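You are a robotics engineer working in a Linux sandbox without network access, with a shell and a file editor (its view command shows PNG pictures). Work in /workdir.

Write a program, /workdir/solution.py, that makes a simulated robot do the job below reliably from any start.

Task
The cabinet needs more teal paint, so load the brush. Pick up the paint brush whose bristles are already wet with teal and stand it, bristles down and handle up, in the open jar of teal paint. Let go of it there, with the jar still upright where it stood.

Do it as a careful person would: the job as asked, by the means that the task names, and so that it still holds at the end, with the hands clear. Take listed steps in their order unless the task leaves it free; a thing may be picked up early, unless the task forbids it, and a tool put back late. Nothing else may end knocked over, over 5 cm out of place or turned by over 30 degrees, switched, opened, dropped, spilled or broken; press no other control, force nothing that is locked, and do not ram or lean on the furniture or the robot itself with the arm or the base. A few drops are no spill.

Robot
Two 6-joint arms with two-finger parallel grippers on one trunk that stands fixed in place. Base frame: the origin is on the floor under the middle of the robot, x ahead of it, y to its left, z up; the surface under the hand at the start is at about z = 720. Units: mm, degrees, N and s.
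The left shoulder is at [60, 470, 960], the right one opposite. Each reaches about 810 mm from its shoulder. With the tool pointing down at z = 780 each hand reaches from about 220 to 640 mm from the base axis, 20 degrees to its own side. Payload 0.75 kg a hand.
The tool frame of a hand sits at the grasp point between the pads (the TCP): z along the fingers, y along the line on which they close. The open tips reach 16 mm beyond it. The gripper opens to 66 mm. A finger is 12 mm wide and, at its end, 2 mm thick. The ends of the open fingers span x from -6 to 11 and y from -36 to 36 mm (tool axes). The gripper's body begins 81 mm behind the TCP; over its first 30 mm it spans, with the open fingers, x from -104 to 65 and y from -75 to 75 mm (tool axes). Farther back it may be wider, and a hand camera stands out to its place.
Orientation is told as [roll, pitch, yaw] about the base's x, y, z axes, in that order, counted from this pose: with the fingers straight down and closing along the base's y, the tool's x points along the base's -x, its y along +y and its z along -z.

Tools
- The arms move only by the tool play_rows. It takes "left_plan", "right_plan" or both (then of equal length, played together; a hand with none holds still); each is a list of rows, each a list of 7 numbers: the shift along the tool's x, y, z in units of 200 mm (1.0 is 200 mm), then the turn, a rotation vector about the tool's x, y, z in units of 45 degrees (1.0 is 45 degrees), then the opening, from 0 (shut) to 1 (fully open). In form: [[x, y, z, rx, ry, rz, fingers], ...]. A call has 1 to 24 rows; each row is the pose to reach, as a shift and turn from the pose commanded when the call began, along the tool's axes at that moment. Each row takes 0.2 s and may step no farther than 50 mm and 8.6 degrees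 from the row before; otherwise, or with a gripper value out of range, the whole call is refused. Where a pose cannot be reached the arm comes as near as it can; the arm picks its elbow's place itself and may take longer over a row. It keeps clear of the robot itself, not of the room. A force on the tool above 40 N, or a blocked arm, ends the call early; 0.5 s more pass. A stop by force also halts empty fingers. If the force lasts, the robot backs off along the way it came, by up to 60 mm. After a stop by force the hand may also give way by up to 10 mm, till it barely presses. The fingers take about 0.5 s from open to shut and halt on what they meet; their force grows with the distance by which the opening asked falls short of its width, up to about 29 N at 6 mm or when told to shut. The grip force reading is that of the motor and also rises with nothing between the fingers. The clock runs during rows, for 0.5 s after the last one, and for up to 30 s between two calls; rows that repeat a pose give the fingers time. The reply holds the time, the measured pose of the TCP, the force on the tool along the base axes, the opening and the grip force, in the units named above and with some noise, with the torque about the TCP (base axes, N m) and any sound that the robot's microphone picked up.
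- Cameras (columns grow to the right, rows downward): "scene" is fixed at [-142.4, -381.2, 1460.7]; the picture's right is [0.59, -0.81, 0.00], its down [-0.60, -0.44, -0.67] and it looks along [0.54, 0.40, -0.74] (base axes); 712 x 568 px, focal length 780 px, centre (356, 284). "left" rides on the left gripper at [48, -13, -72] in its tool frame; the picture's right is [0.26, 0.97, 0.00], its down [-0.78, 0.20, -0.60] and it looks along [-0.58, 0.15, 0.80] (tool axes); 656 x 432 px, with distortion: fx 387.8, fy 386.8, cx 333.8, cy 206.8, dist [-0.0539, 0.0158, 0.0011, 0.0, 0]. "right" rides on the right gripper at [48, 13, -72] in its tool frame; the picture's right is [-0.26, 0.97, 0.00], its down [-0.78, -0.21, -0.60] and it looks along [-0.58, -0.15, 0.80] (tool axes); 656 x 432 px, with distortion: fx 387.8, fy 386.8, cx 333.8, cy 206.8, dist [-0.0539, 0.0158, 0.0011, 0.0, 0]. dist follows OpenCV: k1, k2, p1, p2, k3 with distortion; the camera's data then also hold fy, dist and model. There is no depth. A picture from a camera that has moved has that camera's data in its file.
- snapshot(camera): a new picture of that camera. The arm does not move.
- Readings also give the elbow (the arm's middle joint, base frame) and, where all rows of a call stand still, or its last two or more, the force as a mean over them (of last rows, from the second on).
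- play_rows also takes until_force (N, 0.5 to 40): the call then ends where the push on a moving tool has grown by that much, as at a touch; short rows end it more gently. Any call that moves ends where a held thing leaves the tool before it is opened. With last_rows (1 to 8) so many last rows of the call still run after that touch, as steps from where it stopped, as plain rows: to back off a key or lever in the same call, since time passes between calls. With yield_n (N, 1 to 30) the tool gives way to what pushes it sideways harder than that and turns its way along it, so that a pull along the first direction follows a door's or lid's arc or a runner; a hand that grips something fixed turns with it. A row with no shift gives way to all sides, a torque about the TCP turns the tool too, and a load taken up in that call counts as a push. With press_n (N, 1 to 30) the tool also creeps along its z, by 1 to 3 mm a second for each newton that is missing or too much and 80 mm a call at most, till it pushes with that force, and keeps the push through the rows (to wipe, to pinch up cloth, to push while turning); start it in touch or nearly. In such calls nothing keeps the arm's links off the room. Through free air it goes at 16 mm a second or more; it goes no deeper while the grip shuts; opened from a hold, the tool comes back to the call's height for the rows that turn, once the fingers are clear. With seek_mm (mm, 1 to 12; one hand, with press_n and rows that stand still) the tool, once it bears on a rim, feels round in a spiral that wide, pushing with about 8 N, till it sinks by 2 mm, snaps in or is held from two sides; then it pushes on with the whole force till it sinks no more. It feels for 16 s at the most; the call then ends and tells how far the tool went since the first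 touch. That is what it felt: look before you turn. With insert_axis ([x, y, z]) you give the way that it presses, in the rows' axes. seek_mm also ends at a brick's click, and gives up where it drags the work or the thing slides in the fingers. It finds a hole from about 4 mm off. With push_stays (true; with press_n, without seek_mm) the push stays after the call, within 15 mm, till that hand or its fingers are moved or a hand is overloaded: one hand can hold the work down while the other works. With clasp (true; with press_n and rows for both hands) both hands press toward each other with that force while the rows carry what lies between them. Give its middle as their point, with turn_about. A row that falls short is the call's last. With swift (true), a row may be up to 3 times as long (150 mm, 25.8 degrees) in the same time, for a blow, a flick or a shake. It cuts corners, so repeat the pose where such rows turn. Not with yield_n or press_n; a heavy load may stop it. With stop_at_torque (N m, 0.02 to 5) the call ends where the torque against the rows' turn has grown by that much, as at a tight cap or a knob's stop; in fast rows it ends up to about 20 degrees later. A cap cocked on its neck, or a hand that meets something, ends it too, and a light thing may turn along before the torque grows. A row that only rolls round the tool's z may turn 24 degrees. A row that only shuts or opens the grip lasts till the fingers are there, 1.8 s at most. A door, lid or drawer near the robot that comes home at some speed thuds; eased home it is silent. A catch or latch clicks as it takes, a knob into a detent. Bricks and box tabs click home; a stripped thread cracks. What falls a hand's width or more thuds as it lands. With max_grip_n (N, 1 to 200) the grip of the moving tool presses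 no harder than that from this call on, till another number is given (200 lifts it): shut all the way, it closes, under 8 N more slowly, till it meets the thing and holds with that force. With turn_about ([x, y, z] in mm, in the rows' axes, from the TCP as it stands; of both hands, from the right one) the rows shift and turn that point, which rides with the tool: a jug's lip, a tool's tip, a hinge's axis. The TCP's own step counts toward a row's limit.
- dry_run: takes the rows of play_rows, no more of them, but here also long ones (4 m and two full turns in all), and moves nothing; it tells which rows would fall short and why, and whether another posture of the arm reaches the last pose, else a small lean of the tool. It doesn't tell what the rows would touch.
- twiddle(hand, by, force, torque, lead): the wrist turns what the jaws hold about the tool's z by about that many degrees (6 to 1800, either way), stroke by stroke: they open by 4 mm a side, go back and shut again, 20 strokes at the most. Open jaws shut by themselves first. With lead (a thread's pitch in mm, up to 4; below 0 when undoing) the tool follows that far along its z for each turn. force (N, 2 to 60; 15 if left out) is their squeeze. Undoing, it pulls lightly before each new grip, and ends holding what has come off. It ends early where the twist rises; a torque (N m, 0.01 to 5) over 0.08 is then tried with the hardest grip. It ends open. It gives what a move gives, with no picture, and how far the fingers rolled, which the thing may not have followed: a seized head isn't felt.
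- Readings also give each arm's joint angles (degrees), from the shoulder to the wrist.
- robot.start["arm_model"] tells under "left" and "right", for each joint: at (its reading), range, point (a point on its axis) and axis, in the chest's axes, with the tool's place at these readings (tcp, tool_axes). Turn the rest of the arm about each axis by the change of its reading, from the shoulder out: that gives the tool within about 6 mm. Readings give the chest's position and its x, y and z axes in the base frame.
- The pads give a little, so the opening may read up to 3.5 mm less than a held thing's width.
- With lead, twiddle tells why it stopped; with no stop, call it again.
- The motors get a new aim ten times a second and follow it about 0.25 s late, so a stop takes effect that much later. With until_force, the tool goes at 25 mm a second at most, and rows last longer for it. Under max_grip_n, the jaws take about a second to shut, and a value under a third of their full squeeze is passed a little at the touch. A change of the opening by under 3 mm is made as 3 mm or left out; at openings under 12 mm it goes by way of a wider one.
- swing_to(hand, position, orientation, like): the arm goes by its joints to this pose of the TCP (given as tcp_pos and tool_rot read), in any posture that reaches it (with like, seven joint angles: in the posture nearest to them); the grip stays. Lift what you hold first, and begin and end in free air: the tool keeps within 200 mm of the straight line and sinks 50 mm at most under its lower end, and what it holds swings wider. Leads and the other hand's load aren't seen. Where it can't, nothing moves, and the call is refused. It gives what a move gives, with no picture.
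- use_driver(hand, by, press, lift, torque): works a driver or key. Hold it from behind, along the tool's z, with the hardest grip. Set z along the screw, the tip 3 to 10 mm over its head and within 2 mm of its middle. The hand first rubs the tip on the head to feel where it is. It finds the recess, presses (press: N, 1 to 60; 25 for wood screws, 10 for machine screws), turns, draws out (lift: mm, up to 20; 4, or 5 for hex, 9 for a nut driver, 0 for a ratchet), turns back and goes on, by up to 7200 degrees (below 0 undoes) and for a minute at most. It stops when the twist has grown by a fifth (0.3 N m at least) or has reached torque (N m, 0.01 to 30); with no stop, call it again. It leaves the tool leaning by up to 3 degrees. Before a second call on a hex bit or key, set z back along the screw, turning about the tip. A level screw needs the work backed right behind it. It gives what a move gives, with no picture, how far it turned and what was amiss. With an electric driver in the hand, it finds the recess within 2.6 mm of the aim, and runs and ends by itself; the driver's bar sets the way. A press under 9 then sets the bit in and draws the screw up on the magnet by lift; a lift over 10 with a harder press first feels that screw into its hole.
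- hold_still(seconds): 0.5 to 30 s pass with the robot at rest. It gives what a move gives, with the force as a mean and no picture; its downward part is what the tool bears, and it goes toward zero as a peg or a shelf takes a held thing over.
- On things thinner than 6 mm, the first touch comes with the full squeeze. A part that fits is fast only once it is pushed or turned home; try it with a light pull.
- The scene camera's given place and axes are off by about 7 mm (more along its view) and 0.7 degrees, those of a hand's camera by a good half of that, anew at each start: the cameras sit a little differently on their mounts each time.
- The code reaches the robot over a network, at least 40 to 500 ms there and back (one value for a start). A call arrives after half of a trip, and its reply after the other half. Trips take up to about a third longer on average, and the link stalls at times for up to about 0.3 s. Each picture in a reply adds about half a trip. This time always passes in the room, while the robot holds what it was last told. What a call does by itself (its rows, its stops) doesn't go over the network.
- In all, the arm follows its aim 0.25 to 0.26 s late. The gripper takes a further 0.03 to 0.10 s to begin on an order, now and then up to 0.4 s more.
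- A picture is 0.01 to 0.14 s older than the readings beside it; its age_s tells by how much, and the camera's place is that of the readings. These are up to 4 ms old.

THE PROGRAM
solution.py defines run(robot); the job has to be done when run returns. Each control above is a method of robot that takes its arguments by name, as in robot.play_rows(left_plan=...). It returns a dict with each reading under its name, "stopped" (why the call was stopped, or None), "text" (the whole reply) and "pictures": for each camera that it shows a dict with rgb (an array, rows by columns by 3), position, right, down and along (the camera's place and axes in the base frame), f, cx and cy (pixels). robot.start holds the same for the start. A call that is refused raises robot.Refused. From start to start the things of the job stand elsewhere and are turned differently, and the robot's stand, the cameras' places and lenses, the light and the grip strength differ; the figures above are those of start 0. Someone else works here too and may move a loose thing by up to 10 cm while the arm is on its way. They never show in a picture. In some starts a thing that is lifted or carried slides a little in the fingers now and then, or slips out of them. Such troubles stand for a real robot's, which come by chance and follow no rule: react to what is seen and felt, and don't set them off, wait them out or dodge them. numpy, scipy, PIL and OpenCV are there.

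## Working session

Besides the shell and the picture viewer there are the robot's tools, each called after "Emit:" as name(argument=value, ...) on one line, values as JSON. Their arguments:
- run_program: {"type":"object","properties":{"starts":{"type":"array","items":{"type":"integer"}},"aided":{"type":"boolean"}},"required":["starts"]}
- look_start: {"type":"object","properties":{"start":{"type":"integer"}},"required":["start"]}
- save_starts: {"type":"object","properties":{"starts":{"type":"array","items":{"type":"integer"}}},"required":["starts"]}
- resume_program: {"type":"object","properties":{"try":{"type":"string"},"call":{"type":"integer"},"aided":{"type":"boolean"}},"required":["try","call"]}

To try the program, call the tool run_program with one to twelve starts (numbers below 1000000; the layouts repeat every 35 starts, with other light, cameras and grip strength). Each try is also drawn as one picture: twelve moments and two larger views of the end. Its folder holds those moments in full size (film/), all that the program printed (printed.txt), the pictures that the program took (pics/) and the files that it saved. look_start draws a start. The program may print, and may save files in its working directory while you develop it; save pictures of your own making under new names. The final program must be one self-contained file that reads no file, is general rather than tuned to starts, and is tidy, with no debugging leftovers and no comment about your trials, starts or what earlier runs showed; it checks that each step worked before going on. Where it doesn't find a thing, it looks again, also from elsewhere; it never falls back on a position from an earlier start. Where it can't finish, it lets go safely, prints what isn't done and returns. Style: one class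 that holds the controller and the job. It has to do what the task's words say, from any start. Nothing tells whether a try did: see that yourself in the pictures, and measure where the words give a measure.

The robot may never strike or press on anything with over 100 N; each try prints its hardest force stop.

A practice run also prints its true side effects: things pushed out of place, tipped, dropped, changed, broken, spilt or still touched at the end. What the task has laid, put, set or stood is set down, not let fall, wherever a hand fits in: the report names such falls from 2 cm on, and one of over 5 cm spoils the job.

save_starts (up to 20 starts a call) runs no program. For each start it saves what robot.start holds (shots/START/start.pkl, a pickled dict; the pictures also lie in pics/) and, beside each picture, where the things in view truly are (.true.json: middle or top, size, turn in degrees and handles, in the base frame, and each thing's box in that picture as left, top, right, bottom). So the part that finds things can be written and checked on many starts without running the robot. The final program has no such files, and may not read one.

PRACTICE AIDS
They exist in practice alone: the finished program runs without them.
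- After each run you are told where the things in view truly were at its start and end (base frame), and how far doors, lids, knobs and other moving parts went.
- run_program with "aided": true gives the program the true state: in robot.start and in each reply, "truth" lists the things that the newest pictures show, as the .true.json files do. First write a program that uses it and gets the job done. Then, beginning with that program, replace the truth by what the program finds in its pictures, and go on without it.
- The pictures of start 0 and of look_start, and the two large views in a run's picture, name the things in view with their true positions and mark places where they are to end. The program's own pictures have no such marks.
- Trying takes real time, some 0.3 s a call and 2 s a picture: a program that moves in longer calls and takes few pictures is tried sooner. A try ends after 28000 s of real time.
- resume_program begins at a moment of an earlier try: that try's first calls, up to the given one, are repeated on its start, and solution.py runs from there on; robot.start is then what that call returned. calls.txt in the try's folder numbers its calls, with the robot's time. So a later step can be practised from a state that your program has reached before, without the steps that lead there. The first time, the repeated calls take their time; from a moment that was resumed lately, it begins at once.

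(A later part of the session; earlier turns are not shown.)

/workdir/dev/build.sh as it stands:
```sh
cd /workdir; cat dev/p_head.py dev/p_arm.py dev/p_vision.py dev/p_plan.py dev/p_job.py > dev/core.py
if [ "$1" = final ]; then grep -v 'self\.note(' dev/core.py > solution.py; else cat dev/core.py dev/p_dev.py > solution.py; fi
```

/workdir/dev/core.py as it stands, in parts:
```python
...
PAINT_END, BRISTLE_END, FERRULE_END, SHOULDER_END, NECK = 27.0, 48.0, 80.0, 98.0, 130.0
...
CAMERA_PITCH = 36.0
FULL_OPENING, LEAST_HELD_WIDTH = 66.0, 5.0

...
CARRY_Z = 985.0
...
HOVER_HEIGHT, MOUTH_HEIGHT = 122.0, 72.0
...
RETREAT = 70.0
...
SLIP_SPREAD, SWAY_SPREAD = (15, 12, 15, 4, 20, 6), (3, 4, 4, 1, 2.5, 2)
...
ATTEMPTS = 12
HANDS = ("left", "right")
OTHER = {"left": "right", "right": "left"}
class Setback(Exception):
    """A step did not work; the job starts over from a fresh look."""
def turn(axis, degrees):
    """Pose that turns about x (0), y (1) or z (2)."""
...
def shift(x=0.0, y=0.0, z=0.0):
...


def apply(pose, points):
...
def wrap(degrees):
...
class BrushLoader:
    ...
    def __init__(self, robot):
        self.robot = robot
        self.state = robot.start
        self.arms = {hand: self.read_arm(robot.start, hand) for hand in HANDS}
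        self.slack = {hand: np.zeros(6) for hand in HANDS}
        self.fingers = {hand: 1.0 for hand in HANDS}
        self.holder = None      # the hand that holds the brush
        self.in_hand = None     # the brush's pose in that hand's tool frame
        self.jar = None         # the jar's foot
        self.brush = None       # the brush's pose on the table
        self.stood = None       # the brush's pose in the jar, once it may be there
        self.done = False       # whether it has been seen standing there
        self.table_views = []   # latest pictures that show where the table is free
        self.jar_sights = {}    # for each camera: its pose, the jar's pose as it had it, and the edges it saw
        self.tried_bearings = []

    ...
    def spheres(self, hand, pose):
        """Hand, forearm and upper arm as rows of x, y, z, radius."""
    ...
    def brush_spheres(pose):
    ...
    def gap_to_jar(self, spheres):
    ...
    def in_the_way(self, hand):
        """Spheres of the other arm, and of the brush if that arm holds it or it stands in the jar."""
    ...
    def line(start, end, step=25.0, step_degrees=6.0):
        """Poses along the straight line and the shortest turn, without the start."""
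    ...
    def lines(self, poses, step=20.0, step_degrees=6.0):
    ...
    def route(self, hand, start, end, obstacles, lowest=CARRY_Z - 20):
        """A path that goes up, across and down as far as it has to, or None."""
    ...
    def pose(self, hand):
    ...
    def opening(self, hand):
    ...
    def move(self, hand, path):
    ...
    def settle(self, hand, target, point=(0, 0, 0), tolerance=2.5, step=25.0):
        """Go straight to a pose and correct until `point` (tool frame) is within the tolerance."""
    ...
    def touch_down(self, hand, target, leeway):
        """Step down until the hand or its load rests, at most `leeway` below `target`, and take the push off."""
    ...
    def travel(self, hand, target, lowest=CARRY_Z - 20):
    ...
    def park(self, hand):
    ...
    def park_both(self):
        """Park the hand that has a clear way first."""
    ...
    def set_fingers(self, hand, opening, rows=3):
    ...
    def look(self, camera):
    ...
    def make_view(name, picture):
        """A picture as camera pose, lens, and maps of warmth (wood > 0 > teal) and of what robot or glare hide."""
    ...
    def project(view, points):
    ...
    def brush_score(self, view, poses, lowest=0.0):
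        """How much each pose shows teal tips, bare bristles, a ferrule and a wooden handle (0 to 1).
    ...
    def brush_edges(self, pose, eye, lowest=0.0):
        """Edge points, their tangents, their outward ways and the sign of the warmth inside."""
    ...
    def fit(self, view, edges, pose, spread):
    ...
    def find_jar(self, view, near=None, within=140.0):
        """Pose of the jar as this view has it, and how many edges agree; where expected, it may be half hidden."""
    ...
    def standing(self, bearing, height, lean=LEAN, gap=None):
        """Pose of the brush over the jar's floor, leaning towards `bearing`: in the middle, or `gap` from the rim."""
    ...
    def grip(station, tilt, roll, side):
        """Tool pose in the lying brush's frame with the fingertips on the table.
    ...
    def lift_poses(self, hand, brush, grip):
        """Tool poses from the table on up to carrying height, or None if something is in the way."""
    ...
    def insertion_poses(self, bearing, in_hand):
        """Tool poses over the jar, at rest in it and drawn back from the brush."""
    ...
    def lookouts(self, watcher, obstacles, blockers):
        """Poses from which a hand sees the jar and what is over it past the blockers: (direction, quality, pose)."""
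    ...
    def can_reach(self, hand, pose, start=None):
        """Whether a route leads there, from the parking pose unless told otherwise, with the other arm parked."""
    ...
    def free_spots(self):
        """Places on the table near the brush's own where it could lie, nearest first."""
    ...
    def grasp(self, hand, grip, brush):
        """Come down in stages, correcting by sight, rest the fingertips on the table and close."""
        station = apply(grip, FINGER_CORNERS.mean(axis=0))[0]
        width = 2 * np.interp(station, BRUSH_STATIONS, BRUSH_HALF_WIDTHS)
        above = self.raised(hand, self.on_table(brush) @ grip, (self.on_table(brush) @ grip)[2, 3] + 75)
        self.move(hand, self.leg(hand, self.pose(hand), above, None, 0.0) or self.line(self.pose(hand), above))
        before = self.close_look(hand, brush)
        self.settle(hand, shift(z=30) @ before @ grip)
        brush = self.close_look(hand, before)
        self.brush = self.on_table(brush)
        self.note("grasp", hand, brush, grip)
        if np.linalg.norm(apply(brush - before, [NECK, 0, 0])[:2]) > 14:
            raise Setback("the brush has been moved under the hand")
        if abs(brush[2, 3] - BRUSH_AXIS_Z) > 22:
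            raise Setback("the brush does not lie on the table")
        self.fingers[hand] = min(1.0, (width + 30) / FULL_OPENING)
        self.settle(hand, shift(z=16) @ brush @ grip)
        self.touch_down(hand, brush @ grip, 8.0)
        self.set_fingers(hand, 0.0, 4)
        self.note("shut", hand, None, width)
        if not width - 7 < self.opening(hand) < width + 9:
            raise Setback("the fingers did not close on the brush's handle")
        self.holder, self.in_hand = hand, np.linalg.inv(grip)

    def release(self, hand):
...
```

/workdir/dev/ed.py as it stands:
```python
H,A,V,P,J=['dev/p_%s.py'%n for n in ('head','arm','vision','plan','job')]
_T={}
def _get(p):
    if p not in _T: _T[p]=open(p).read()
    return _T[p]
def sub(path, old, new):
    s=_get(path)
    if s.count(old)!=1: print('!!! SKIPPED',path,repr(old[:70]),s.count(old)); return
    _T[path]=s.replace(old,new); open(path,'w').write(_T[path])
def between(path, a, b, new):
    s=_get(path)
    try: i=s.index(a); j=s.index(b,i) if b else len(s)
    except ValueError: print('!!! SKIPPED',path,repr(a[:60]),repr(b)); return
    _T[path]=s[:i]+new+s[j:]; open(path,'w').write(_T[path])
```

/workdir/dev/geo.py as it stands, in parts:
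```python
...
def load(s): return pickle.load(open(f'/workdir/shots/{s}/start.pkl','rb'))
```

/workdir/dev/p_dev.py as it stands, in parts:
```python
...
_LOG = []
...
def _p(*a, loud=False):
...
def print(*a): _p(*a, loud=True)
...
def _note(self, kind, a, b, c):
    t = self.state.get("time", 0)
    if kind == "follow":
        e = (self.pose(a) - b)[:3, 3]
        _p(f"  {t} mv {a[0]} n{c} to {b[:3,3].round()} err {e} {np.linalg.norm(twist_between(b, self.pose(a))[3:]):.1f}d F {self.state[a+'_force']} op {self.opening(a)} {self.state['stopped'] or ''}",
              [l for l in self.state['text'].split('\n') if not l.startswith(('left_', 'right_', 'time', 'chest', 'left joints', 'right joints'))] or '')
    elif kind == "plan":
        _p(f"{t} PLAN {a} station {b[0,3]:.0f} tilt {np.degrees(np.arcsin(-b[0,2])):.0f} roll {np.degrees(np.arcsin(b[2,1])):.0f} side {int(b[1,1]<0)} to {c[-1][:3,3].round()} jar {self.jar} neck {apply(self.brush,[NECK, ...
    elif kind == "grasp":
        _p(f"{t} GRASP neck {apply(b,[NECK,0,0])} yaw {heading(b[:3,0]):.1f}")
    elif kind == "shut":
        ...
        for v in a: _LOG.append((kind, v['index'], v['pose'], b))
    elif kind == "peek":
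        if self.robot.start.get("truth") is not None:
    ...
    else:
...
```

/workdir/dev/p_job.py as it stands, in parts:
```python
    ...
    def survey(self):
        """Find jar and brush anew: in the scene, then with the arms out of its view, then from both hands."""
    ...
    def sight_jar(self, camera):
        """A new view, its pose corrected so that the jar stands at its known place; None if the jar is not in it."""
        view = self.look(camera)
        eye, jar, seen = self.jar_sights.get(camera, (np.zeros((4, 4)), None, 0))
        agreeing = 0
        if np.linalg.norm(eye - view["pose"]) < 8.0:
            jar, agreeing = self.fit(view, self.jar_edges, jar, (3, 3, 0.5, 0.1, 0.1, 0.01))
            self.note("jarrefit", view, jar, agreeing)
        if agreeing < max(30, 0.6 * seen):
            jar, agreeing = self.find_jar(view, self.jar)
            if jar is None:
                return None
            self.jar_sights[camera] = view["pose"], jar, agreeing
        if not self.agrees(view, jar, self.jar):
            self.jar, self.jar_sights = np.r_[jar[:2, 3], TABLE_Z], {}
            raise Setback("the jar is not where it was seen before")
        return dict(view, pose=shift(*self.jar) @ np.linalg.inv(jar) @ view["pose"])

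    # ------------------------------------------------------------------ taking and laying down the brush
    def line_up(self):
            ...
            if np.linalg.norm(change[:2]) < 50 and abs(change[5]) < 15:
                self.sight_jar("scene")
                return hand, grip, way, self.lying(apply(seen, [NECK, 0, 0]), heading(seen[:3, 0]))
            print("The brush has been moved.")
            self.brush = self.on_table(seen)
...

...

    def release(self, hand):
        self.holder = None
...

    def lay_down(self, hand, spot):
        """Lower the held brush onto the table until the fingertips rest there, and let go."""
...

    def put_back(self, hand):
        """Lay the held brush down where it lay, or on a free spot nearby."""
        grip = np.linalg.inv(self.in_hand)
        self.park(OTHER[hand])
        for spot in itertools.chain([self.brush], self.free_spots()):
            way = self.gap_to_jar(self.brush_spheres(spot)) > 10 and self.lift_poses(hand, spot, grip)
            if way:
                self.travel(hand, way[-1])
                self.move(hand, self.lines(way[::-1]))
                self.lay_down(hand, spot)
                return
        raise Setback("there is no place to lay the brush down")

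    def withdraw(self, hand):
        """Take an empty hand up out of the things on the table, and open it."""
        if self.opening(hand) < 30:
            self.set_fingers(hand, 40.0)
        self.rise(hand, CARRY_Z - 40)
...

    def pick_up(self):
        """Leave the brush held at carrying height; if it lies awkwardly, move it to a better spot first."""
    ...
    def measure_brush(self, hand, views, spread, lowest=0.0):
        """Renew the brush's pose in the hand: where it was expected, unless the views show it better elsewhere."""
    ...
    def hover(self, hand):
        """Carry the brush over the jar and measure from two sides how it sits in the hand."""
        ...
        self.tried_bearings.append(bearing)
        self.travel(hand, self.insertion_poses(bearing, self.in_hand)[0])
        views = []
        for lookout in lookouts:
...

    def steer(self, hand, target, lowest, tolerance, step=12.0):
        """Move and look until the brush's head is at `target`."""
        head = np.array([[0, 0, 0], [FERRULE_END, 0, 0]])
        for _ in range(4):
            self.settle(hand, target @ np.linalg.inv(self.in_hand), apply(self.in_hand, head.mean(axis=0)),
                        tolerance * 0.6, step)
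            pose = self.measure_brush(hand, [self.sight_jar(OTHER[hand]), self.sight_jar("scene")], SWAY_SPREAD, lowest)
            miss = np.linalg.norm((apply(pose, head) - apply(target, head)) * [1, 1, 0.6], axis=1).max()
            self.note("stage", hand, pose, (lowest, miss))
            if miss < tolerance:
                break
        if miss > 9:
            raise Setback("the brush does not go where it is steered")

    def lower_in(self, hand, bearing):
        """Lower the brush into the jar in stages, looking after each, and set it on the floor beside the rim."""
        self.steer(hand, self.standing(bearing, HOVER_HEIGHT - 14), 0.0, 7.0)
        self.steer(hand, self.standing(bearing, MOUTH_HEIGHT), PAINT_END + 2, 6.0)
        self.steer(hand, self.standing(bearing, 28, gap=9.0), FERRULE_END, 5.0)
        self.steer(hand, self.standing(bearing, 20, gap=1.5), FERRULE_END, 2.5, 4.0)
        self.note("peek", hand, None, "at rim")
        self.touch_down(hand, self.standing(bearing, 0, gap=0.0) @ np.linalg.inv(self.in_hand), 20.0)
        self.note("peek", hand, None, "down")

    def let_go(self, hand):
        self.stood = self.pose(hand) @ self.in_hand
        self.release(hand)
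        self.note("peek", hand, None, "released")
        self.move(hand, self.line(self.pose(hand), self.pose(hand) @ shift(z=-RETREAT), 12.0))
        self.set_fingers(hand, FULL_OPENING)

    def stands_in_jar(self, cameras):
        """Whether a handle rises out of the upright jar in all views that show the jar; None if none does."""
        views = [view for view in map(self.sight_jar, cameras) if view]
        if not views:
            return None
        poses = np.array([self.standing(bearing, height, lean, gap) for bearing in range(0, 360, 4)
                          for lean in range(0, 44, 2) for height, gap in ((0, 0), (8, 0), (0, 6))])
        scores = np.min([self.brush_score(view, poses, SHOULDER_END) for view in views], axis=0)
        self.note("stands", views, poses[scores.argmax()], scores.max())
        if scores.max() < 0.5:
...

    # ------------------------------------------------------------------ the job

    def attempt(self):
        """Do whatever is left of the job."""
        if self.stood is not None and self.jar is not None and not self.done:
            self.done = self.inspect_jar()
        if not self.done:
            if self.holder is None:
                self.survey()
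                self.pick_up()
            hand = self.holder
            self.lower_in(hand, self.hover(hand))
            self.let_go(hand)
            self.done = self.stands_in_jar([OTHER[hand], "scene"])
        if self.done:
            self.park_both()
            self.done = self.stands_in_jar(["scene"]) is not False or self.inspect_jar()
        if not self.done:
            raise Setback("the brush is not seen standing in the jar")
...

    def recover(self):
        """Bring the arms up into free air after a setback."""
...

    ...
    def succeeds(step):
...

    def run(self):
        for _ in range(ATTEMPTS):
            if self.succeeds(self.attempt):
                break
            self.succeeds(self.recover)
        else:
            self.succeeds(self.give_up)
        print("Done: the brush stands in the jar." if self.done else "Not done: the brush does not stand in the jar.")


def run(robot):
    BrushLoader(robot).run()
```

Emit:
resume_program(try="017_start6", call=19, aided=true)

```text
start 6: the program ran to its end; ended at 35 s after 17 calls; force stops 0; side effects: none; picture: runs/018_start6/film.png
truly, at the start (base frame, mm): wet paint brush middle [306.0, 210.0, 727.0], turned -24.0 degrees; teal paint jar middle [250.0, -113.0, 764.0], turned 8.0 degrees; teal paint jar lid middle [476.0, -175.0, 727.0], turned -90.0 degrees; used stir stick middle [441.0, 330.0, 722.0], turned -85.0 degrees
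truly, at the end (base frame, mm): wet paint brush middle [299.0, 216.0, 727.0], turned -30.0 degrees; teal paint jar middle [250.0, -113.0, 764.0], turned 8.0 degrees; used stir stick middle [441.0, 330.0, 722.0], turned -85.0 degrees; sanding block middle [551.0, 360.0, 735.0], turned -75.0 degrees; narrow paint brush middle [643.0, 132.0, 725.0], turned -94.0 degrees; black rag middle [520.0, -457.0, 734.0], its own corners [[545.0, -451.0, 721.0], [551.0, -396.0, 721.0], [443.0, -424.0, 721.0], [524.0, -555.0, 721.0]], 42% lying open; teal paint jar lid middle [476.0, -175.0, 727.0], turned -90.0 degrees; wide paint brush middle [712.0, 132.0, 728.0], turned -82.0 degrees; coral paint jar middle [509.0, -639.0, 754.0], turned -50.0 degrees
shut [305.0, 207.0, 727.0] -24.0 0 [720.0, 734.0]
   24.6 [286.8, 221.6, 737.8] 15.8 22.9 None
10 [302.0, 210.0, 728.0] -24.0 0 [720.0, 735.0]
   26.0 [287.7, 220.6, 746.4] 15.8 23.4 None
8 [303.0, 209.0, 736.0] -24.0 0 [729.0, 743.0]
   27.4 [287.8, 220.6, 754.2] 15.8 22.3 None
8 [303.0, 209.0, 744.0] -24.0 0 [737.0, 751.0]
   28.7 [287.7, 220.7, 754.4] 15.8 22.5 None
0 [303.0, 209.0, 744.0] -24.0 0 [737.0, 752.0]
   30.1 [287.7, 220.7, 754.6] 15.8 23.2 None
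0 [303.0, 209.0, 744.0] -24.0 0 [737.0, 752.0]
   31.5 [287.4, 220.7, 764.0] 15.8 23.0 None
10 [303.0, 210.0, 754.0] -24.0 1 [746.0, 761.0]
   32.9 [287.2, 220.9, 773.3] 16.3 1.3 None
10 [297.0, 212.0, 741.0] -26.0 4 [725.0, 756.0]
   34.4 [287.6, 221.5, 776.2] 0.0 16.1 stopped in row 1 (left hand): the held thing left the tool; the commanded pose is now the measured one
15 [299.0, 216.0, 727.0] -30.0 0 [719.0, 734.0]
```

```bash
cd /workdir && sh dev/build.sh; grep -n 'held\|jar\(re\)\?fit\|STAGE' runs/017_start6/log.txt | tail -62 | head -40 | cut -c1-150
```

```text
214:    jarfit right#31 61.00 [ 230.3 -100.1  733.7]
218:    jarfit right#32 71.00 [ 259.8 -102.4  739.1]
220:    jarrefit scene#33 59.00 [ 257.4 -118.3  728. ]
222:    held right#31 0.96 
223:    heldfit right#31 78.00 [ 252.7 -151.3  962.1]
224:    held right#32 0.84 
225:    heldfit right#32 63.00 [ 257.5 -143.5  959.9]
226:    held scene#33 0.75 
227:    heldfit scene#33 88.00 [ 258.2 -135.   959.2]
233:    jarrefit right#34 74.00 [ 259.9 -102.4  739.2]
235:    jarrefit scene#35 57.00 [ 257.5 -118.2  728. ]
237:    held right#34 0.81 
238:    heldfit right#34 69.00 [ 260.8 -142.9  968.8]
239:    held scene#35 0.82 
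240:    heldfit scene#35 89.00 [ 254.3 -124.8  964.2]
243:204.2 STAGE 0.0 miss 4.3 tip-jar [ -0.5   2.1 113.3] axis [ -5.  -5. 100.]
247:    jarrefit right#36 68.00 [ 259.7 -102.3  739.3]
249:    jarrefit scene#37 53.00 [ 257.6 -118.1  728. ]
251:    held right#36 0.88 
252:    heldfit right#36 73.00 [ 260.5 -137.7  927.2]
253:    held scene#37 0.79 
254:    heldfit scene#37 78.00 [ 261.4 -130.2  929. ]
257:208.1 STAGE 29.0 miss 5.8 tip-jar [-1.3  1.2 73.8] axis [ -6.  -3. 100.]
260:    jarrefit right#38 66.00 [ 259.8 -102.3  739.2]
262:    jarrefit scene#39 49.00 [ 257.6 -118.2  728. ]
264:    held right#38 0.96 
265:    heldfit right#38 63.00 [ 258.7 -148.6  883.7]
266:    held scene#39 0.99 
267:    heldfit scene#39 65.00 [ 260.4 -144.6  880.6]
270:211.0 STAGE 80.0 miss 2.0 tip-jar [ -4.4 -14.   33.7] axis [ -2.  -5. 100.]
273:    jarrefit right#40 67.00 [ 259.7 -102.8  739.2]
275:    jarrefit scene#41 47.00 [ 257.8 -118.6  728. ]
277:    held right#40 0.98 
278:    heldfit right#40 65.00 [ 253.3 -151.4  871.3]
279:    held scene#41 0.62 
280:    heldfit scene#41 44.00 [ 263.1 -150.3  856.3]
283:213.9 STAGE 80.0 miss 9.5 tip-jar [ -1.8 -11.9  22.3] axis [ -5. -13.  99.]
286:    jarrefit right#42 66.00 [ 261.1 -104.6  739.1]
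288:    jarrefit scene#43 46.00 [ 258.9 -120.1  727.9]
290:    held right#42 0.98 
```

```bash
cd /workdir && python3 dev/ov.py runs/017_start6 31 35 38 39
```

```text
(no output)
```

View /workdir/dev/o.png

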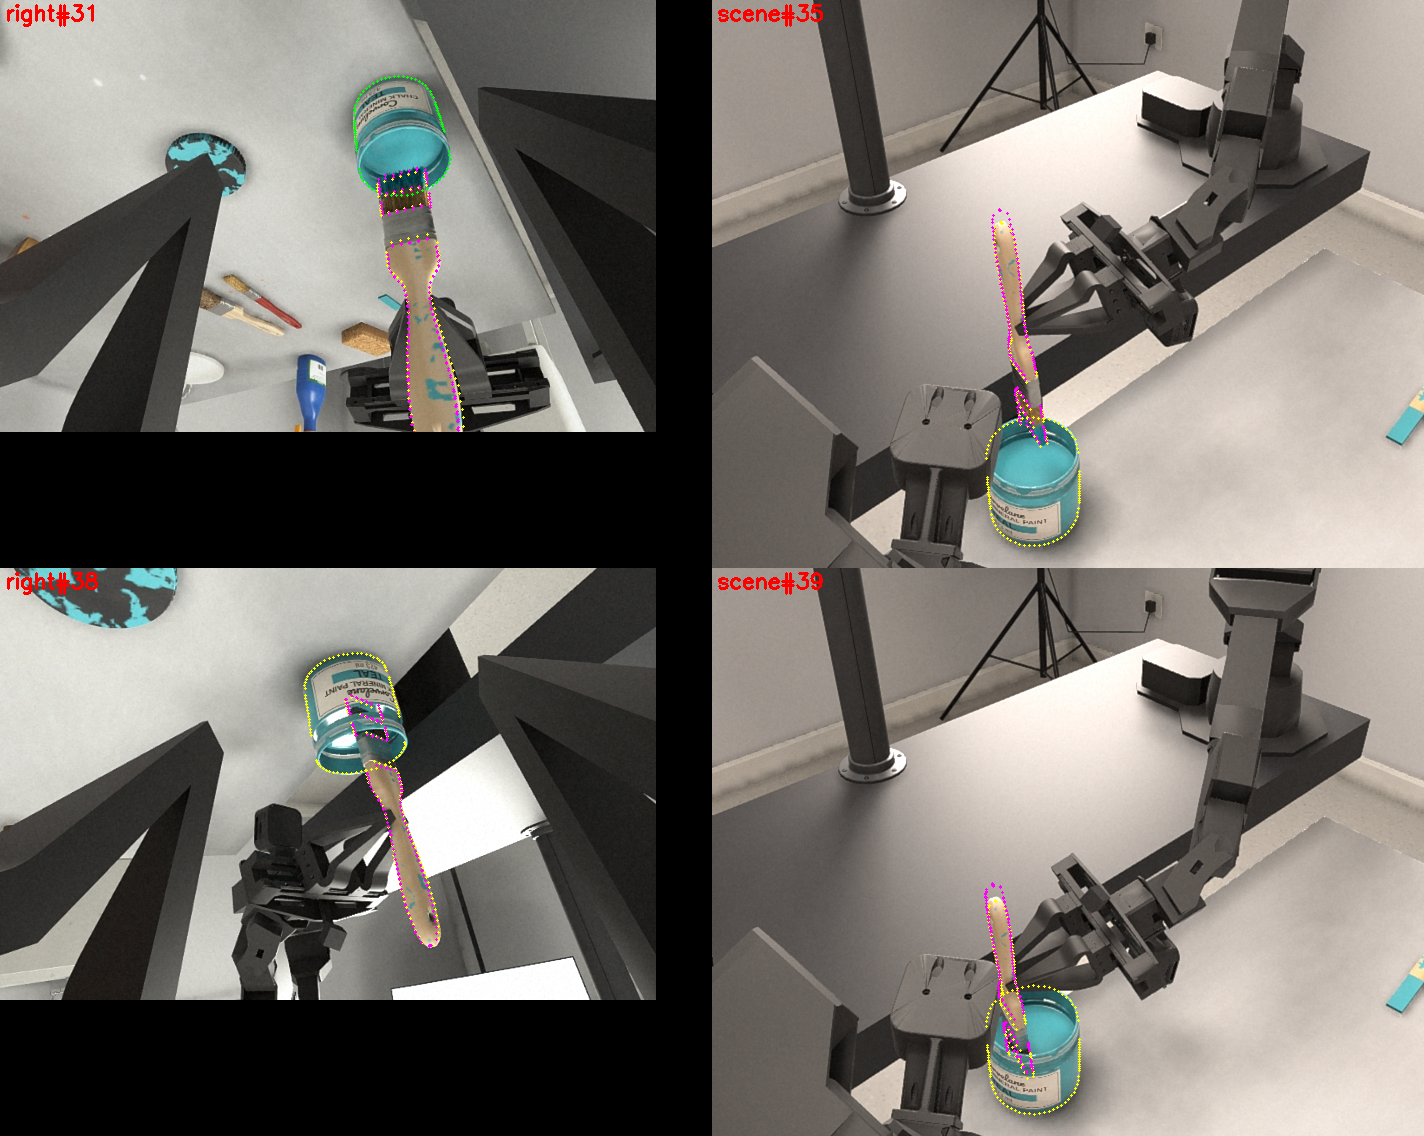

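```bash
cd /workdir && cat > dev/nud.py <<'E'
import glob,re,numpy as np
for f in sorted(glob.glob('runs/01[5-7]_*/log.txt')):
    L=open(f).read().split('\n'); ref={}; out=[]; true=None; t0=None; cur={}
    for l in L:
        m=re.search(r'TRUE.* jar \[(.*)\]',l)
        if m:
            true=np.array(m.group(1).split(','),float)[:2]
            if t0 is None: t0=true
        m=re.match(r'\s+jar(re)?fit (\w+)#\d+ ([\d.]+) \[(.*)\]',l)
        if m:
            p=np.array(m.group(4).split(),float)[:2]
            if not m.group(1): ref[m.group(2)]=p
            cur[m.group(2)]=np.linalg.norm(p-ref[m.group(2)])
        if 'STAGE' in l:
            out.append('%s:h%.1f/s%.1f/t%.0f'%(l.split()[2][:-2],[v for k,v in cur.items() if k!='scene'][-1],cur.get('scene',-1),np.linalg.norm(true-t0)))
        if 'JOINT' not in l and 'STAGE' in l: cur={}
    print(f.split('/')[1],' '.join(out))
E
python3 dev/nud.py
```

```text
015_start1 
015_start10 0:h0.2/s0.8/t0 29:h0.3/s0.9/t0 80:h0.5/s0.8/t0 80:h0.5/s0.8/t0 80:h0.3/s0.7/t0 80:h0.3/s0.6/t0
015_start11 0:h0.1/s0.3/t0 29:h0.2/s0.3/t0 80:h0.2/s0.4/t0 80:h0.3/s0.8/t0 80:h0.1/s0.8/t0
015_start14 
015_start15 0:h0.3/s7.0/t0 0:h0.3/s6.9/t0 29:h0.3/s6.5/t0 80:h0.8/s6.7/t0 80:h0.3/s6.7/t0
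015_start19 0:h0.3/s0.8/t0 29:h0.2/s0.7/t0 80:h0.4/s0.8/t0 80:h0.3/s0.7/t0
015_start21 0:h0.4/s0.7/t0 29:h0.5/s0.6/t0 80:h0.5/s0.6/t0 80:h0.5/s0.8/t0 80:h1.0/s0.4/t1 80:h1.4/s0.8/t1 80:h1.6/s1.3/t1
015_start3 0:h0.8/s0.0/t0 29:h1.1/s-1.0/t0 80:h0.6/s-1.0/t0 80:h2.4/s-1.0/t2
015_start8 0:h0.2/s0.0/t0 29:h0.1/s0.1/t0 80:h0.2/s0.2/t0 80:h0.2/s0.2/t0
015_start9 0:h0.4/s0.1/t0 29:h0.3/s0.2/t0 80:h0.1/s0.1/t0 80:h0.4/s0.1/t0
016_start1 0:h0.7/s0.7/t0 29:h0.6/s0.6/t0 80:h0.6/s0.6/t0 80:h0.7/s0.7/t0 80:h0.7/s0.6/t0
016_start13 0:h0.5/s0.1/t0 29:h0.4/s0.3/t0 80:h0.4/s0.3/t0 80:h1.6/s1.3/t1 80:h2.7/s2.3/t2
016_start14 0:h0.2/s0.3/t0 29:h0.4/s0.3/t0 80:h0.1/s0.4/t0 80:h0.3/s0.3/t0
016_start16 0:h0.0/s0.1/t0 29:h0.1/s0.1/t0 80:h0.3/s0.0/t0 80:h0.3/s0.1/t0
016_start17 0:h0.0/s0.1/t0 29:h0.4/s0.1/t0 29:h0.3/s0.1/t0 80:h0.3/s0.1/t0 80:h0.2/s0.1/t0
016_start18 0:h0.4/s0.9/t0 29:h0.7/s0.9/t0 80:h0.4/s0.9/t0 80:h0.7/s0.8/t0 80:h0.6/s0.8/t0
016_start20 0:h0.3/s0.1/t0 29:h0.4/s0.1/t0 80:h0.3/s0.4/t0 80:h0.3/s0.2/t0
016_start22 0:h0.1/s0.3/t0 29:h0.4/s0.3/t0 80:h0.4/s0.3/t0 80:h0.5/s0.3/t0 80:h0.4/s0.4/t0
016_start23 0:h0.3/s1.6/t0 29:h0.6/s1.5/t0 80:h0.3/s1.5/t0 80:h0.8/s1.5/t0 80:h0.9/s1.5/t0
016_start3 0:h0.1/s0.1/t0 29:h0.2/s0.1/t0 80:h0.1/s0.4/t0 80:h0.2/s0.2/t0 80:h0.1/s0.2/t0 80:h1.8/s1.4/t2 80:h4.0/s3.2/t5 80:h4.3/s3.1/t5
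017_start2 0:h0.9/s0.0/t0 29:h1.1/s0.1/t0 80:h0.9/s0.0/t0 80:h1.2/s0.0/t0
017_start24 0:h0.3/s0.8/t0 29:h0.4/s0.6/t0 80:h0.6/s0.6/t0 80:h0.6/s0.5/t0
017_start25 0:h0.1/s0.2/t0 29:h0.4/s0.5/t0 80:h0.7/s0.5/t0 80:h0.8/s0.5/t0
017_start27 0:h0.2/s0.2/t0 29:h0.4/s0.5/t0 80:h0.3/s0.5/t0 80:h0.1/s0.3/t0
017_start28 
017_start29 0:h0.0/s0.1/t0 0:h0.3/s0.1/t0 29:h0.1/s0.1/t0 80:h0.2/s0.1/t0 80:h0.2/s0.2/t0
017_start30 0:h1.8/s0.1/t0 29:h1.8/s0.2/t0 80:h1.6/s0.2/t0 80:h1.5/s0.2/t0
017_start32 0:h0.0/s0.1/t0 29:h0.2/s0.2/t0 80:h0.0/s0.3/t0 80:h0.1/s0.4/t0 80:h0.2/s0.2/t0
017_start34 0:h0.1/s0.5/t0 29:h0.5/s0.3/t0 80:h0.3/s0.4/t0 80:h0.3/s0.5/t0
017_start6 0:h0.1/s0.5/t0 29:h0.1/s0.5/t0 80:h0.1/s0.4/t0 80:h0.4/s0.1/t1 80:h2.6/s1.9/t2 80:h4.9/s4.2/t5 80:h7.5/s6.8/t8
```

```bash
cd /workdir && sed -n 50,58p runs/017_start28/calls.txt; cat > solution.py <<'E'
import numpy as np, pickle
def run(robot):
    rep=robot.snapshot(camera="left")
    pickle.dump((robot.start,rep),open('own.pkl','wb'))
    print([t for t in rep['truth'] if t['name']=='wet paint brush'])
E
```

```text
50 70.7 s play_rows
51 73.5 s play_rows
52 73.6 s snapshot
53 74.0 s snapshot
54 75.8 s play_rows
55 78.7 s play_rows
56 78.8 s snapshot
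57 84.5 s play_rows
58 86.9 s play_rows
```

Emit:
resume_program(try="017_start28", call=54, aided=true)

```text
start 28: the program ran to its end; ended at 76 s after 1 calls; force stops 0; side effects: brush is still touched; brush does not stay where it was left; picture: runs/019_start28/film.png
truly, at the start (base frame, mm): wet paint brush middle [412.0, 121.0, 727.0], turned -140.0 degrees; teal paint jar middle [461.0, -87.0, 764.0], turned -140.0 degrees
truly, at the end (base frame, mm): wet paint brush middle [494.0, -146.0, 1022.0], turned -34.0 degrees; teal paint jar middle [461.0, -87.0, 764.0], turned -140.0 degrees; teal paint jar lid middle [675.0, -70.0, 727.0], turned -90.0 degrees; black rag middle [670.0, -307.0, 734.0], its own corners [[695.0, -301.0, 721.0], [701.0, -246.0, 721.0], [593.0, -274.0, 721.0], [674.0, -405.0, 721.0]], 42% lying open
truly, parts that move: mirror door turns from 0 (shut) to 120 (open) degrees: 0 at the start, 0 to 0 on the way, 0 at the end
[{'name': 'wet paint brush', 'centre': [494.0, -146.0, 1022.0], 'size': [228.0, 43.0, 14.0], 'yaw': -34.0, 'tilt': 136, 'foot_top_z': [992.0, 1052.0]}]
```

```bash
cd /workdir && sed -n 38,48p runs/017_start28/calls.txt
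```

```text
38 46.3 s play_rows
39 47.1 s play_rows
40 47.9 s play_rows
41 48.7 s play_rows
42 49.5 s play_rows
43 50.3 s play_rows
44 51.9 s play_rows
45 55.5 s play_rows
46 55.7 s snapshot
47 60.2 s play_rows
48 64.8 s play_rows
```

Emit:
resume_program(try="017_start28", call=45, aided=true)

```text
start 28: the program ran to its end; ended at 56 s after 1 calls; force stops 0; side effects: brush is still touched; picture: runs/020_start28/film.png
truly, at the start (base frame, mm): wet paint brush middle [412.0, 121.0, 727.0], turned -140.0 degrees; teal paint jar middle [461.0, -87.0, 764.0], turned -140.0 degrees
truly, at the end (base frame, mm): wet paint brush middle [484.0, 146.0, 922.0], turned 67.0 degrees; teal paint jar middle [461.0, -87.0, 764.0], turned -140.0 degrees; teal paint jar lid middle [675.0, -70.0, 727.0], turned -90.0 degrees; used stir stick middle [640.0, 435.0, 722.0], turned -85.0 degrees
[{'name': 'wet paint brush', 'centre': [484.0, 146.0, 922.0], 'size': [228.0, 43.0, 14.0], 'yaw': 67.0, 'tilt': 91, 'foot_top_z': [807.0, 1037.0]}]
```

```bash
cd /workdir && ls runs/020_start28 runs/020_start28/pics runs/018_start6/pics | head -60; python3 - <<'E'
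import cv2,glob,numpy as np
a=sorted(glob.glob('runs/020_start28/pics/*left.png'))[-1]; b=sorted(glob.glob('runs/018_start6/pics/*left.png'))
print(a,b)
cv2.imwrite('dev/o.png',np.hstack([cv2.imread(a),cv2.imread(b[-4])]))
E
```

```text
runs/018_start6/pics:
025_left.json
025_left.png
027_left.json
027_left.png
029_left.json
029_left.png
032_left.json
032_left.png
034_left.json
034_left.png
036_left.json
036_left.png
038_left.json
038_left.png
041_left.json
041_left.png
043_left.json
043_left.png

runs/020_start28:
calls.txt
film
film.png
own.pkl
pics
printed.txt
solution.py

runs/020_start28/pics:
056_left.json
056_left.png
runs/020_start28/pics/056_left.png ['runs/018_start6/pics/025_left.png', 'runs/018_start6/pics/027_left.png', 'runs/018_start6/pics/029_left.png', 'runs/018_start6/pics/032_left.png', 'runs/018_start6/pics/034_left.png', 'runs/018_start6/pics/036_left.png', 'runs/018_start6/pics/038_left.png', 'runs/018_start6/pics/041_left.png', 'runs/018_start6/pics/043_left.png']
```

View /workdir/dev/o.png

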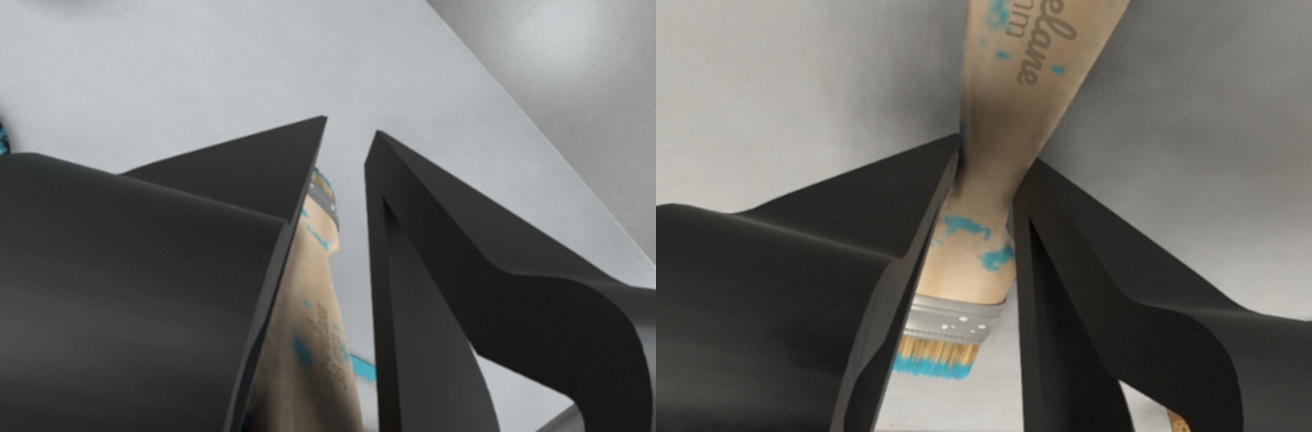

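```bash
cd /workdir && python3 - <<'E'
exec(open('dev/ed.py').read())
sub(A if 'self.in_hand = None' in open(A).read() else H,'''        self.in_hand = None     # the brush's pose in that hand's tool frame
''','''        self.seat = None        # the brush's pose in that hand's tool frame
        self.in_hand = None     # the same as measured at the jar, which takes up the arm's own error
''')
sub(J,'''        self.holder, self.in_hand = hand, np.linalg.inv(grip)
''','''        self.holder = hand
        self.seat = self.in_hand = np.linalg.inv(grip)

    def check_grip(self, hand):
        """Look from the holding hand whether the brush has swung, rolled or slid between the fingers."""
        view, pads = self.look(hand), shift(z=10)
        changes = np.array(list(itertools.product(range(-120, 121, 6), range(-30, 81, 10), range(-24, 25, 6), (0, 90))))
        seats = np.array([pads @ turn(1, swing) @ np.linalg.inv(pads) @ self.seat @ shift(-slide, 0, sag) @ turn(0, roll)
                          for swing, slide, sag, roll in changes])
        slight = (np.abs(changes) <= [24, 20, 6, 0]).all(axis=1)
        scores = self.brush_score(view, self.pose(hand) @ seats)
        self.note("seat", view, self.pose(hand) @ seats[scores.argmax()], (scores[slight].max(), scores.max(), changes[scores.argmax()]))
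        if scores.max() > max(0.2, 2 * scores[slight].max()):
            print("The brush has turned in the fingers.")
            self.seat = seats[scores.argmax()]
        self.in_hand = self.seat
''')
sub('dev/p_dev.py','''    elif kind == "peek":''','''    elif kind == "seat":
        _p(f"{t} SEAT slight {c[0]:.2f} best {c[1]:.2f} change {c[2]} centre {apply(b,[114,0,0])} axis {(b[:3,0]*100).round()}")
        _LOG.append((kind, a['index'], a['pose'], b))
    elif kind == "peek":''')
E
sh dev/build.sh; cat > dev/t_seat.py <<'E'
import pickle,numpy as np,time,cv2
g={}; exec(open('dev/core.py').read(),g); B=g['BrushLoader']
start,rep=pickle.load(open('runs/020_start28/own.pkl','rb'))
L=B.__new__(B); L.state=rep; L.seat=np.linalg.inv(B.grip(130,20,0,0))
L.look=lambda c: B.make_view(c,rep['pictures'][c])
def note(kind,v,b,c):
    print(c, g['apply'](b,[114,0,0]), b[:3,0], b[:3,2])
    im=rep['pictures']['left']['rgb'][...,::-1].copy()
    for u in B.project(v,L.brush_edges(b,v['pose'][:3,3])[0]): cv2.circle(im,tuple(np.rint(u).astype(int).tolist()),1,(0,0,255),-1)
    cv2.imwrite('dev/o.png',im)
L.note=note
t=time.time(); L.check_grip('left'); print(time.time()-t, L.pose('left')[:3,3])
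E
python3 dev/t_seat.py
```

```text
Traceback (most recent call last):
  File "/workdir/dev/t_seat.py", line 12, in <module>
    t=time.time(); L.check_grip('left'); print(time.time()-t, L.pose('left')[:3,3])
                   ~~~~~~~~~~~~^^^^^^^^
  File "<string>", line 1029, in check_grip
  File "<string>", line 303, in pose
KeyError: 'left_tcp_pos'
```

View /workdir/dev/o.png

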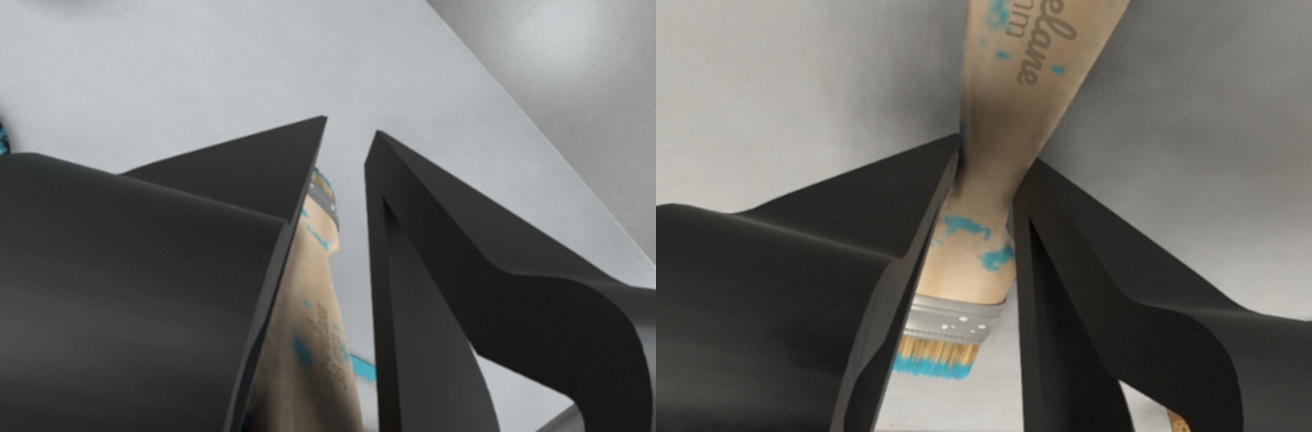

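```bash
cd /workdir && sed -i 's/L.state=rep;/L.state=start;/' dev/t_seat.py && python3 dev/t_seat.py
```

```text
(np.float64(0.1481639635326988), np.float64(0.29381182043752235), array([-96,  60, -24,  90])) [474.04618426 145.74646563 895.04596783] [-0.08492987 -0.06145797  0.99448974] [ 0.52142385 -0.85325842 -0.00820026]
0.5773303508758545 [449.3 129.8 980.8]
```

View /workdir/dev/o.png

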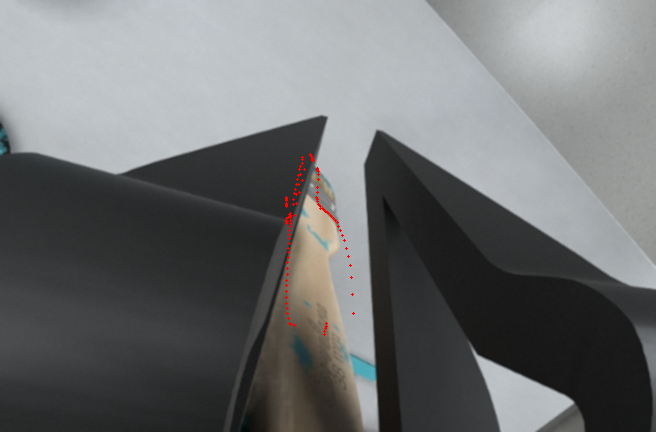

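```bash
cd /workdir && python3 - <<'E'
exec(open('dev/ed.py').read())
sub(H,'FULL_OPENING, LEAST_HELD_WIDTH = 66.0, 5.0','FULL_OPENING, LEAST_HELD_WIDTH, LEAST_NECK_WIDTH = 66.0, 5.0, 13.3')
s=open(J).read()
a=s.index('    def check_grip'); b=s.index('    def release')
s=s[:a]+'''    def check_grip(self, hand):
        """Look from the holding hand whether the brush has swung down, rolled or slid between the fingers."""
        view, tool = self.look(hand), self.pose(hand)
        roll = turn(0, 90 if self.opening(hand) < LEAST_NECK_WIDTH else 0)
        swings = np.array([shift(z=10) @ turn(1, swing) for swing in range(0, 360, 6)])
        swings = swings[(tool @ swings)[:, 2, 0] > (tool @ self.seat)[2, 0] - 0.2]
        slides = [shift(-station, aside, sag) @ roll
                  for station in range(110, 211, 10) for aside in (-4, 0, 4) for sag in range(-24, 25, 6)]
        seats = (swings[:, None] @ np.array(slides)).reshape(-1, 4, 4)
        scores = self.brush_score(view, tool @ seats)
        as_before = ((np.linalg.norm(seats[:, :3, 3] - self.seat[:3, 3], axis=1) < 40)
                     & (np.abs(seats[:, :3, 1] @ self.seat[:3, 1]) > 0.7))
        self.note("seat", view, tool @ seats[scores.argmax()], (scores[as_before].max(initial=0), scores.max(), self.opening(hand)))
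        if scores.max() > max(0.2, 1.7 * scores[as_before].max(initial=0)):
            print("The brush has turned in the fingers.")
            self.seat = seats[scores.argmax()]
        self.in_hand = self.seat

'''+s[b:]
open(J,'w').write(s)
E
sh dev/build.sh; python3 dev/t_seat.py
```

```text
(np.float64(0.0), np.float64(0.3441505934233261), 12.0) [469.54175801 142.75994818 919.38127787] [-0.14395046 -0.09743195  0.98477677] [ 0.52142385 -0.85325842 -0.00820026]
The brush has turned in the fingers.
0.2735714912414551 [449.3 129.8 980.8]
```

View /workdir/dev/o.png

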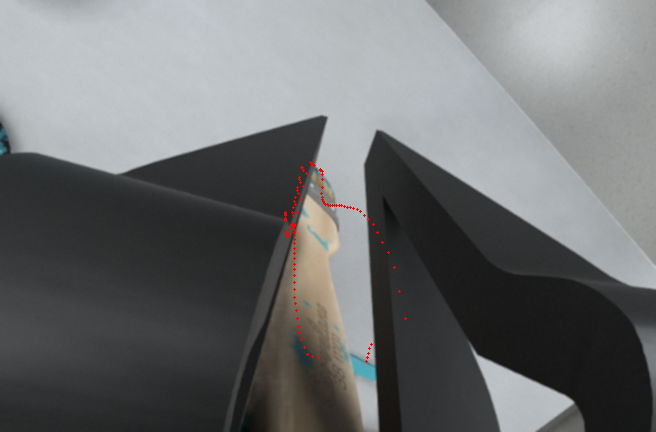

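```bash
cd /workdir && python3 - <<'E'
exec(open('dev/ed.py').read())
# jar sighting: follow the jar from look to look and report how far it went
sub(J,'''        """A new view, its pose corrected so that the jar stands at its known place; None if the jar is not in it."""
        view = self.look(camera)
        eye, jar, seen = self.jar_sights.get(camera, (np.zeros((4, 4)), None, 0))
        agreeing = 0
        if np.linalg.norm(eye - view["pose"]) < 8.0:
            jar, agreeing = self.fit(view, self.jar_edges, jar, (3, 3, 0.5, 0.1, 0.1, 0.01))
            self.note("jarrefit", view, jar, agreeing)
        if agreeing < max(30, 0.6 * seen):
            jar, agreeing = self.find_jar(view, self.jar)
            if jar is None:
                return None
            self.jar_sights[camera] = view["pose"], jar, agreeing
''','''        """A new view, its pose corrected so that the jar stands at its known place; None if the jar is not in it.

        Its "nudge" is how far the jar has gone since this camera's last look from the same place.
        """
        view = self.look(camera)
        eye, before, seen = self.jar_sights.get(camera, (np.zeros((4, 4)), None, 0))
        agreeing = 0
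        if np.linalg.norm(eye - view["pose"]) < 8.0:
            jar, agreeing = self.fit(view, self.jar_edges, before, (3, 3, 0.5, 0.1, 0.1, 0.01))
            self.note("jarrefit", view, jar, agreeing)
        if agreeing < max(30, 0.6 * seen):
            jar, seen = self.find_jar(view, self.jar)
            if jar is None:
                return None
            before = jar
        self.jar_sights[camera] = view["pose"], jar, seen
''')
sub(J,'''        return dict(view, pose=shift(*self.jar) @ np.linalg.inv(jar) @ view["pose"])
''','''        return dict(view, pose=shift(*self.jar) @ np.linalg.inv(jar) @ view["pose"], nudge=(jar - before)[:2, 3])
''')
s=open(J).read()
a=s.index('    def put_back'); b=s.index('    def withdraw')
s=s[:a]+'''    def put_back(self, hand):
        """Lay the held brush down where it lay, or on a free spot nearby, as flat as the grip allows."""
        self.in_hand = self.seat
        self.park(OTHER[hand])
        spots = [self.brush, *itertools.islice(self.free_spots(), 30)]
        for slant, spot in itertools.product(range(0, 91, 15), spots):
            slanted = spot @ turn(1, -slant)
            way = (self.gap_to_jar(self.brush_spheres(spot)) > 10
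                   and self.lift_poses(hand, slanted, np.linalg.inv(self.seat)))
            if way and self.can_reach(hand, way[-1], self.pose(hand)):
                self.travel(hand, way[-1], self.pose(hand)[2, 3] - 20)
                self.move(hand, self.lines(way[::-1]))
                self.lay_down(hand, slanted)
                return
        raise Setback("there is no place to lay the brush down")

'''+s[b:]
a=s.index('    def steer'); b=s.index('    # ------------------------------------------------------------------ the job')
s=s[:a]+'''    def steer(self, hand, target, lowest, tolerance, step=12.0):
        """Move and look until the brush's head is at `target`; tells whether it met the jar on the way."""
        head = np.array([[0, 0, 0], [FERRULE_END, 0, 0]])
        for _ in range(4):
            self.settle(hand, target @ np.linalg.inv(self.in_hand), apply(self.in_hand, head.mean(axis=0)),
                        tolerance * 0.6, step)
            view = self.sight_jar(OTHER[hand])
            pose = self.measure_brush(hand, [view, self.sight_jar("scene")], SWAY_SPREAD, lowest)
            miss = np.linalg.norm((apply(pose, head) - apply(target, head)) * [1, 1, 0.6], axis=1).max()
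            self.note("stage", hand, pose, (lowest, miss, view["nudge"]))
            if lowest >= FERRULE_END and np.linalg.norm(view["nudge"]) > 1.2 and miss < 15:
                return True
            if miss < tolerance:
                break
        if miss > 9:
            raise Setback("the brush does not go where it is steered")
        return False

    def lower_in(self, hand, bearing):
        """Lower the brush into the jar in stages, looking after each, and set it on the floor beside the rim."""
        self.steer(hand, self.standing(bearing, HOVER_HEIGHT - 14), 0.0, 7.0)
        self.steer(hand, self.standing(bearing, MOUTH_HEIGHT), PAINT_END + 2, 6.0)
        rest = self.standing(bearing, 0, gap=0.0)
        if (self.steer(hand, self.standing(bearing, 28, gap=9.0), FERRULE_END, 5.0)
                or self.steer(hand, self.standing(bearing, 20, gap=1.5), FERRULE_END, 2.5, 4.0)):
            brush = self.pose(hand) @ self.in_hand
            rest = brush @ shift(x=rest[2, 3] - brush[2, 3])
        self.note("peek", hand, None, "at rim")
        self.touch_down(hand, rest @ np.linalg.inv(self.in_hand), 20.0)
        self.note("peek", hand, None, "down")

    def let_go(self, hand):
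        self.stood = self.pose(hand) @ self.in_hand
        self.release(hand)
        self.note("peek", hand, None, "released")
        self.move(hand, self.line(self.pose(hand), self.pose(hand) @ shift(z=-RETREAT), 12.0))
        self.set_fingers(hand, FULL_OPENING)

    def stands_in_jar(self, views):
        """Whether two of these views show the same handle rising out of the upright jar."""
        views = [view for view in views if view]
        if len(views) < 2:
            return False
        poses = np.array([self.standing(bearing, height, lean, gap) for bearing in range(0, 360, 4)
                          for lean in range(0, 44, 2) for height, gap in ((0, 0), (8, 0), (0, 6))])
        scores = np.sort([self.brush_score(view, poses, SHOULDER_END) for view in views], axis=0)[-2]
        self.note("stands", views, poses[scores.argmax()], scores.max())
        if scores.max() < 0.5:
            return False
        self.stood = poses[scores.argmax()]
        return True

    def inspect_jar(self, views):
        """Clear the hands and tell whether the brush stands in the jar; in doubt, look from more sides."""
        self.park_both()
        views = views + [self.sight_jar("scene")]
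        directions = []
        for hand in HANDS * 2:
            if self.stands_in_jar(views):
                return True
            obstacles = self.in_the_way(hand)
            for direction, _, lookout in self.lookouts(hand, obstacles, self.spheres(OTHER[hand], self.pose(OTHER[hand]))):
                if (all(abs(wrap(direction - other)) >= 30 for other in directions)
                        and self.route(hand, self.pose(hand), lookout, obstacles)):
                    directions.append(direction)
                    self.travel(hand, lookout)
                    views.append(self.sight_jar(hand))
                    self.park(hand)
                    break
        return self.stands_in_jar(views)

'''+s[b:]
a=s.index('    def attempt'); b=s.index('    def recover')
s=s[:a]+'''    def attempt(self):
        """Do whatever is left of the job."""
        if self.stood is not None and self.jar is not None and self.inspect_jar([]):
            return
        if self.holder is None:
            self.survey()
            self.pick_up()
        hand = self.holder
        self.lower_in(hand, self.hover(hand))
        self.let_go(hand)
        view = self.sight_jar(OTHER[hand])
        self.stands_in_jar([view, self.sight_jar("scene")])
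        if not self.inspect_jar([view]):
            raise Setback("the brush is not seen standing in the jar")

'''+s[b:]
a=s.index('    def run(self)'); b=s.index('def run(robot)')
s=s[:a]+'''    def run(self):
        for _ in range(ATTEMPTS):
            if self.succeeds(self.attempt):
                print("Done: the brush stands in the jar.")
                self.note("peek", "left", None, "end")
                return
            self.succeeds(self.recover)
        self.succeeds(self.give_up)
        print("Not done: the brush is not seen standing in the jar.")


'''+s[b:]
open(J,'w').write(s)
sub(A if 'self.done = False' in open(A).read() else H,'''        self.done = False       # whether it has been seen standing there
''','')
sub(J,'''        self.sight_jar("scene")
        bearings = sorted(''','''        self.sight_jar("scene")
        self.check_grip(hand)
        bearings = sorted(''')
sub(J,'''        self.travel(hand, self.insertion_poses(bearing, self.in_hand)[0])
''','''        over_jar = self.insertion_poses(bearing, self.in_hand)[0]
        self.travel(hand, over_jar, max(CARRY_Z - 20, over_jar[2, 3] - 15))
''')
sub('dev/p_dev.py','''axis {(b[:3,0]*100).round()}")
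    elif kind == "joint":''','''axis {(b[:3,0]*100).round()} nudge {c[2]}")
    elif kind == "joint":''')
E
sh dev/build.sh; grep -n 'self.done' solution.py
```

```text
1233:        if self.stood is not None and self.jar is not None and not self.done:
1234:            self.done = self.inspect_jar()
1235:        if not self.done:
1242:            self.done = self.stands_in_jar([OTHER[hand], "scene"])
1243:        if self.done:
1245:            self.done = self.stands_in_jar(["scene"]) is not False or self.inspect_jar()
1246:        if not self.done:
1282:        print("Done: the brush stands in the jar." if self.done else "Not done: the brush does not stand in the jar.")
```

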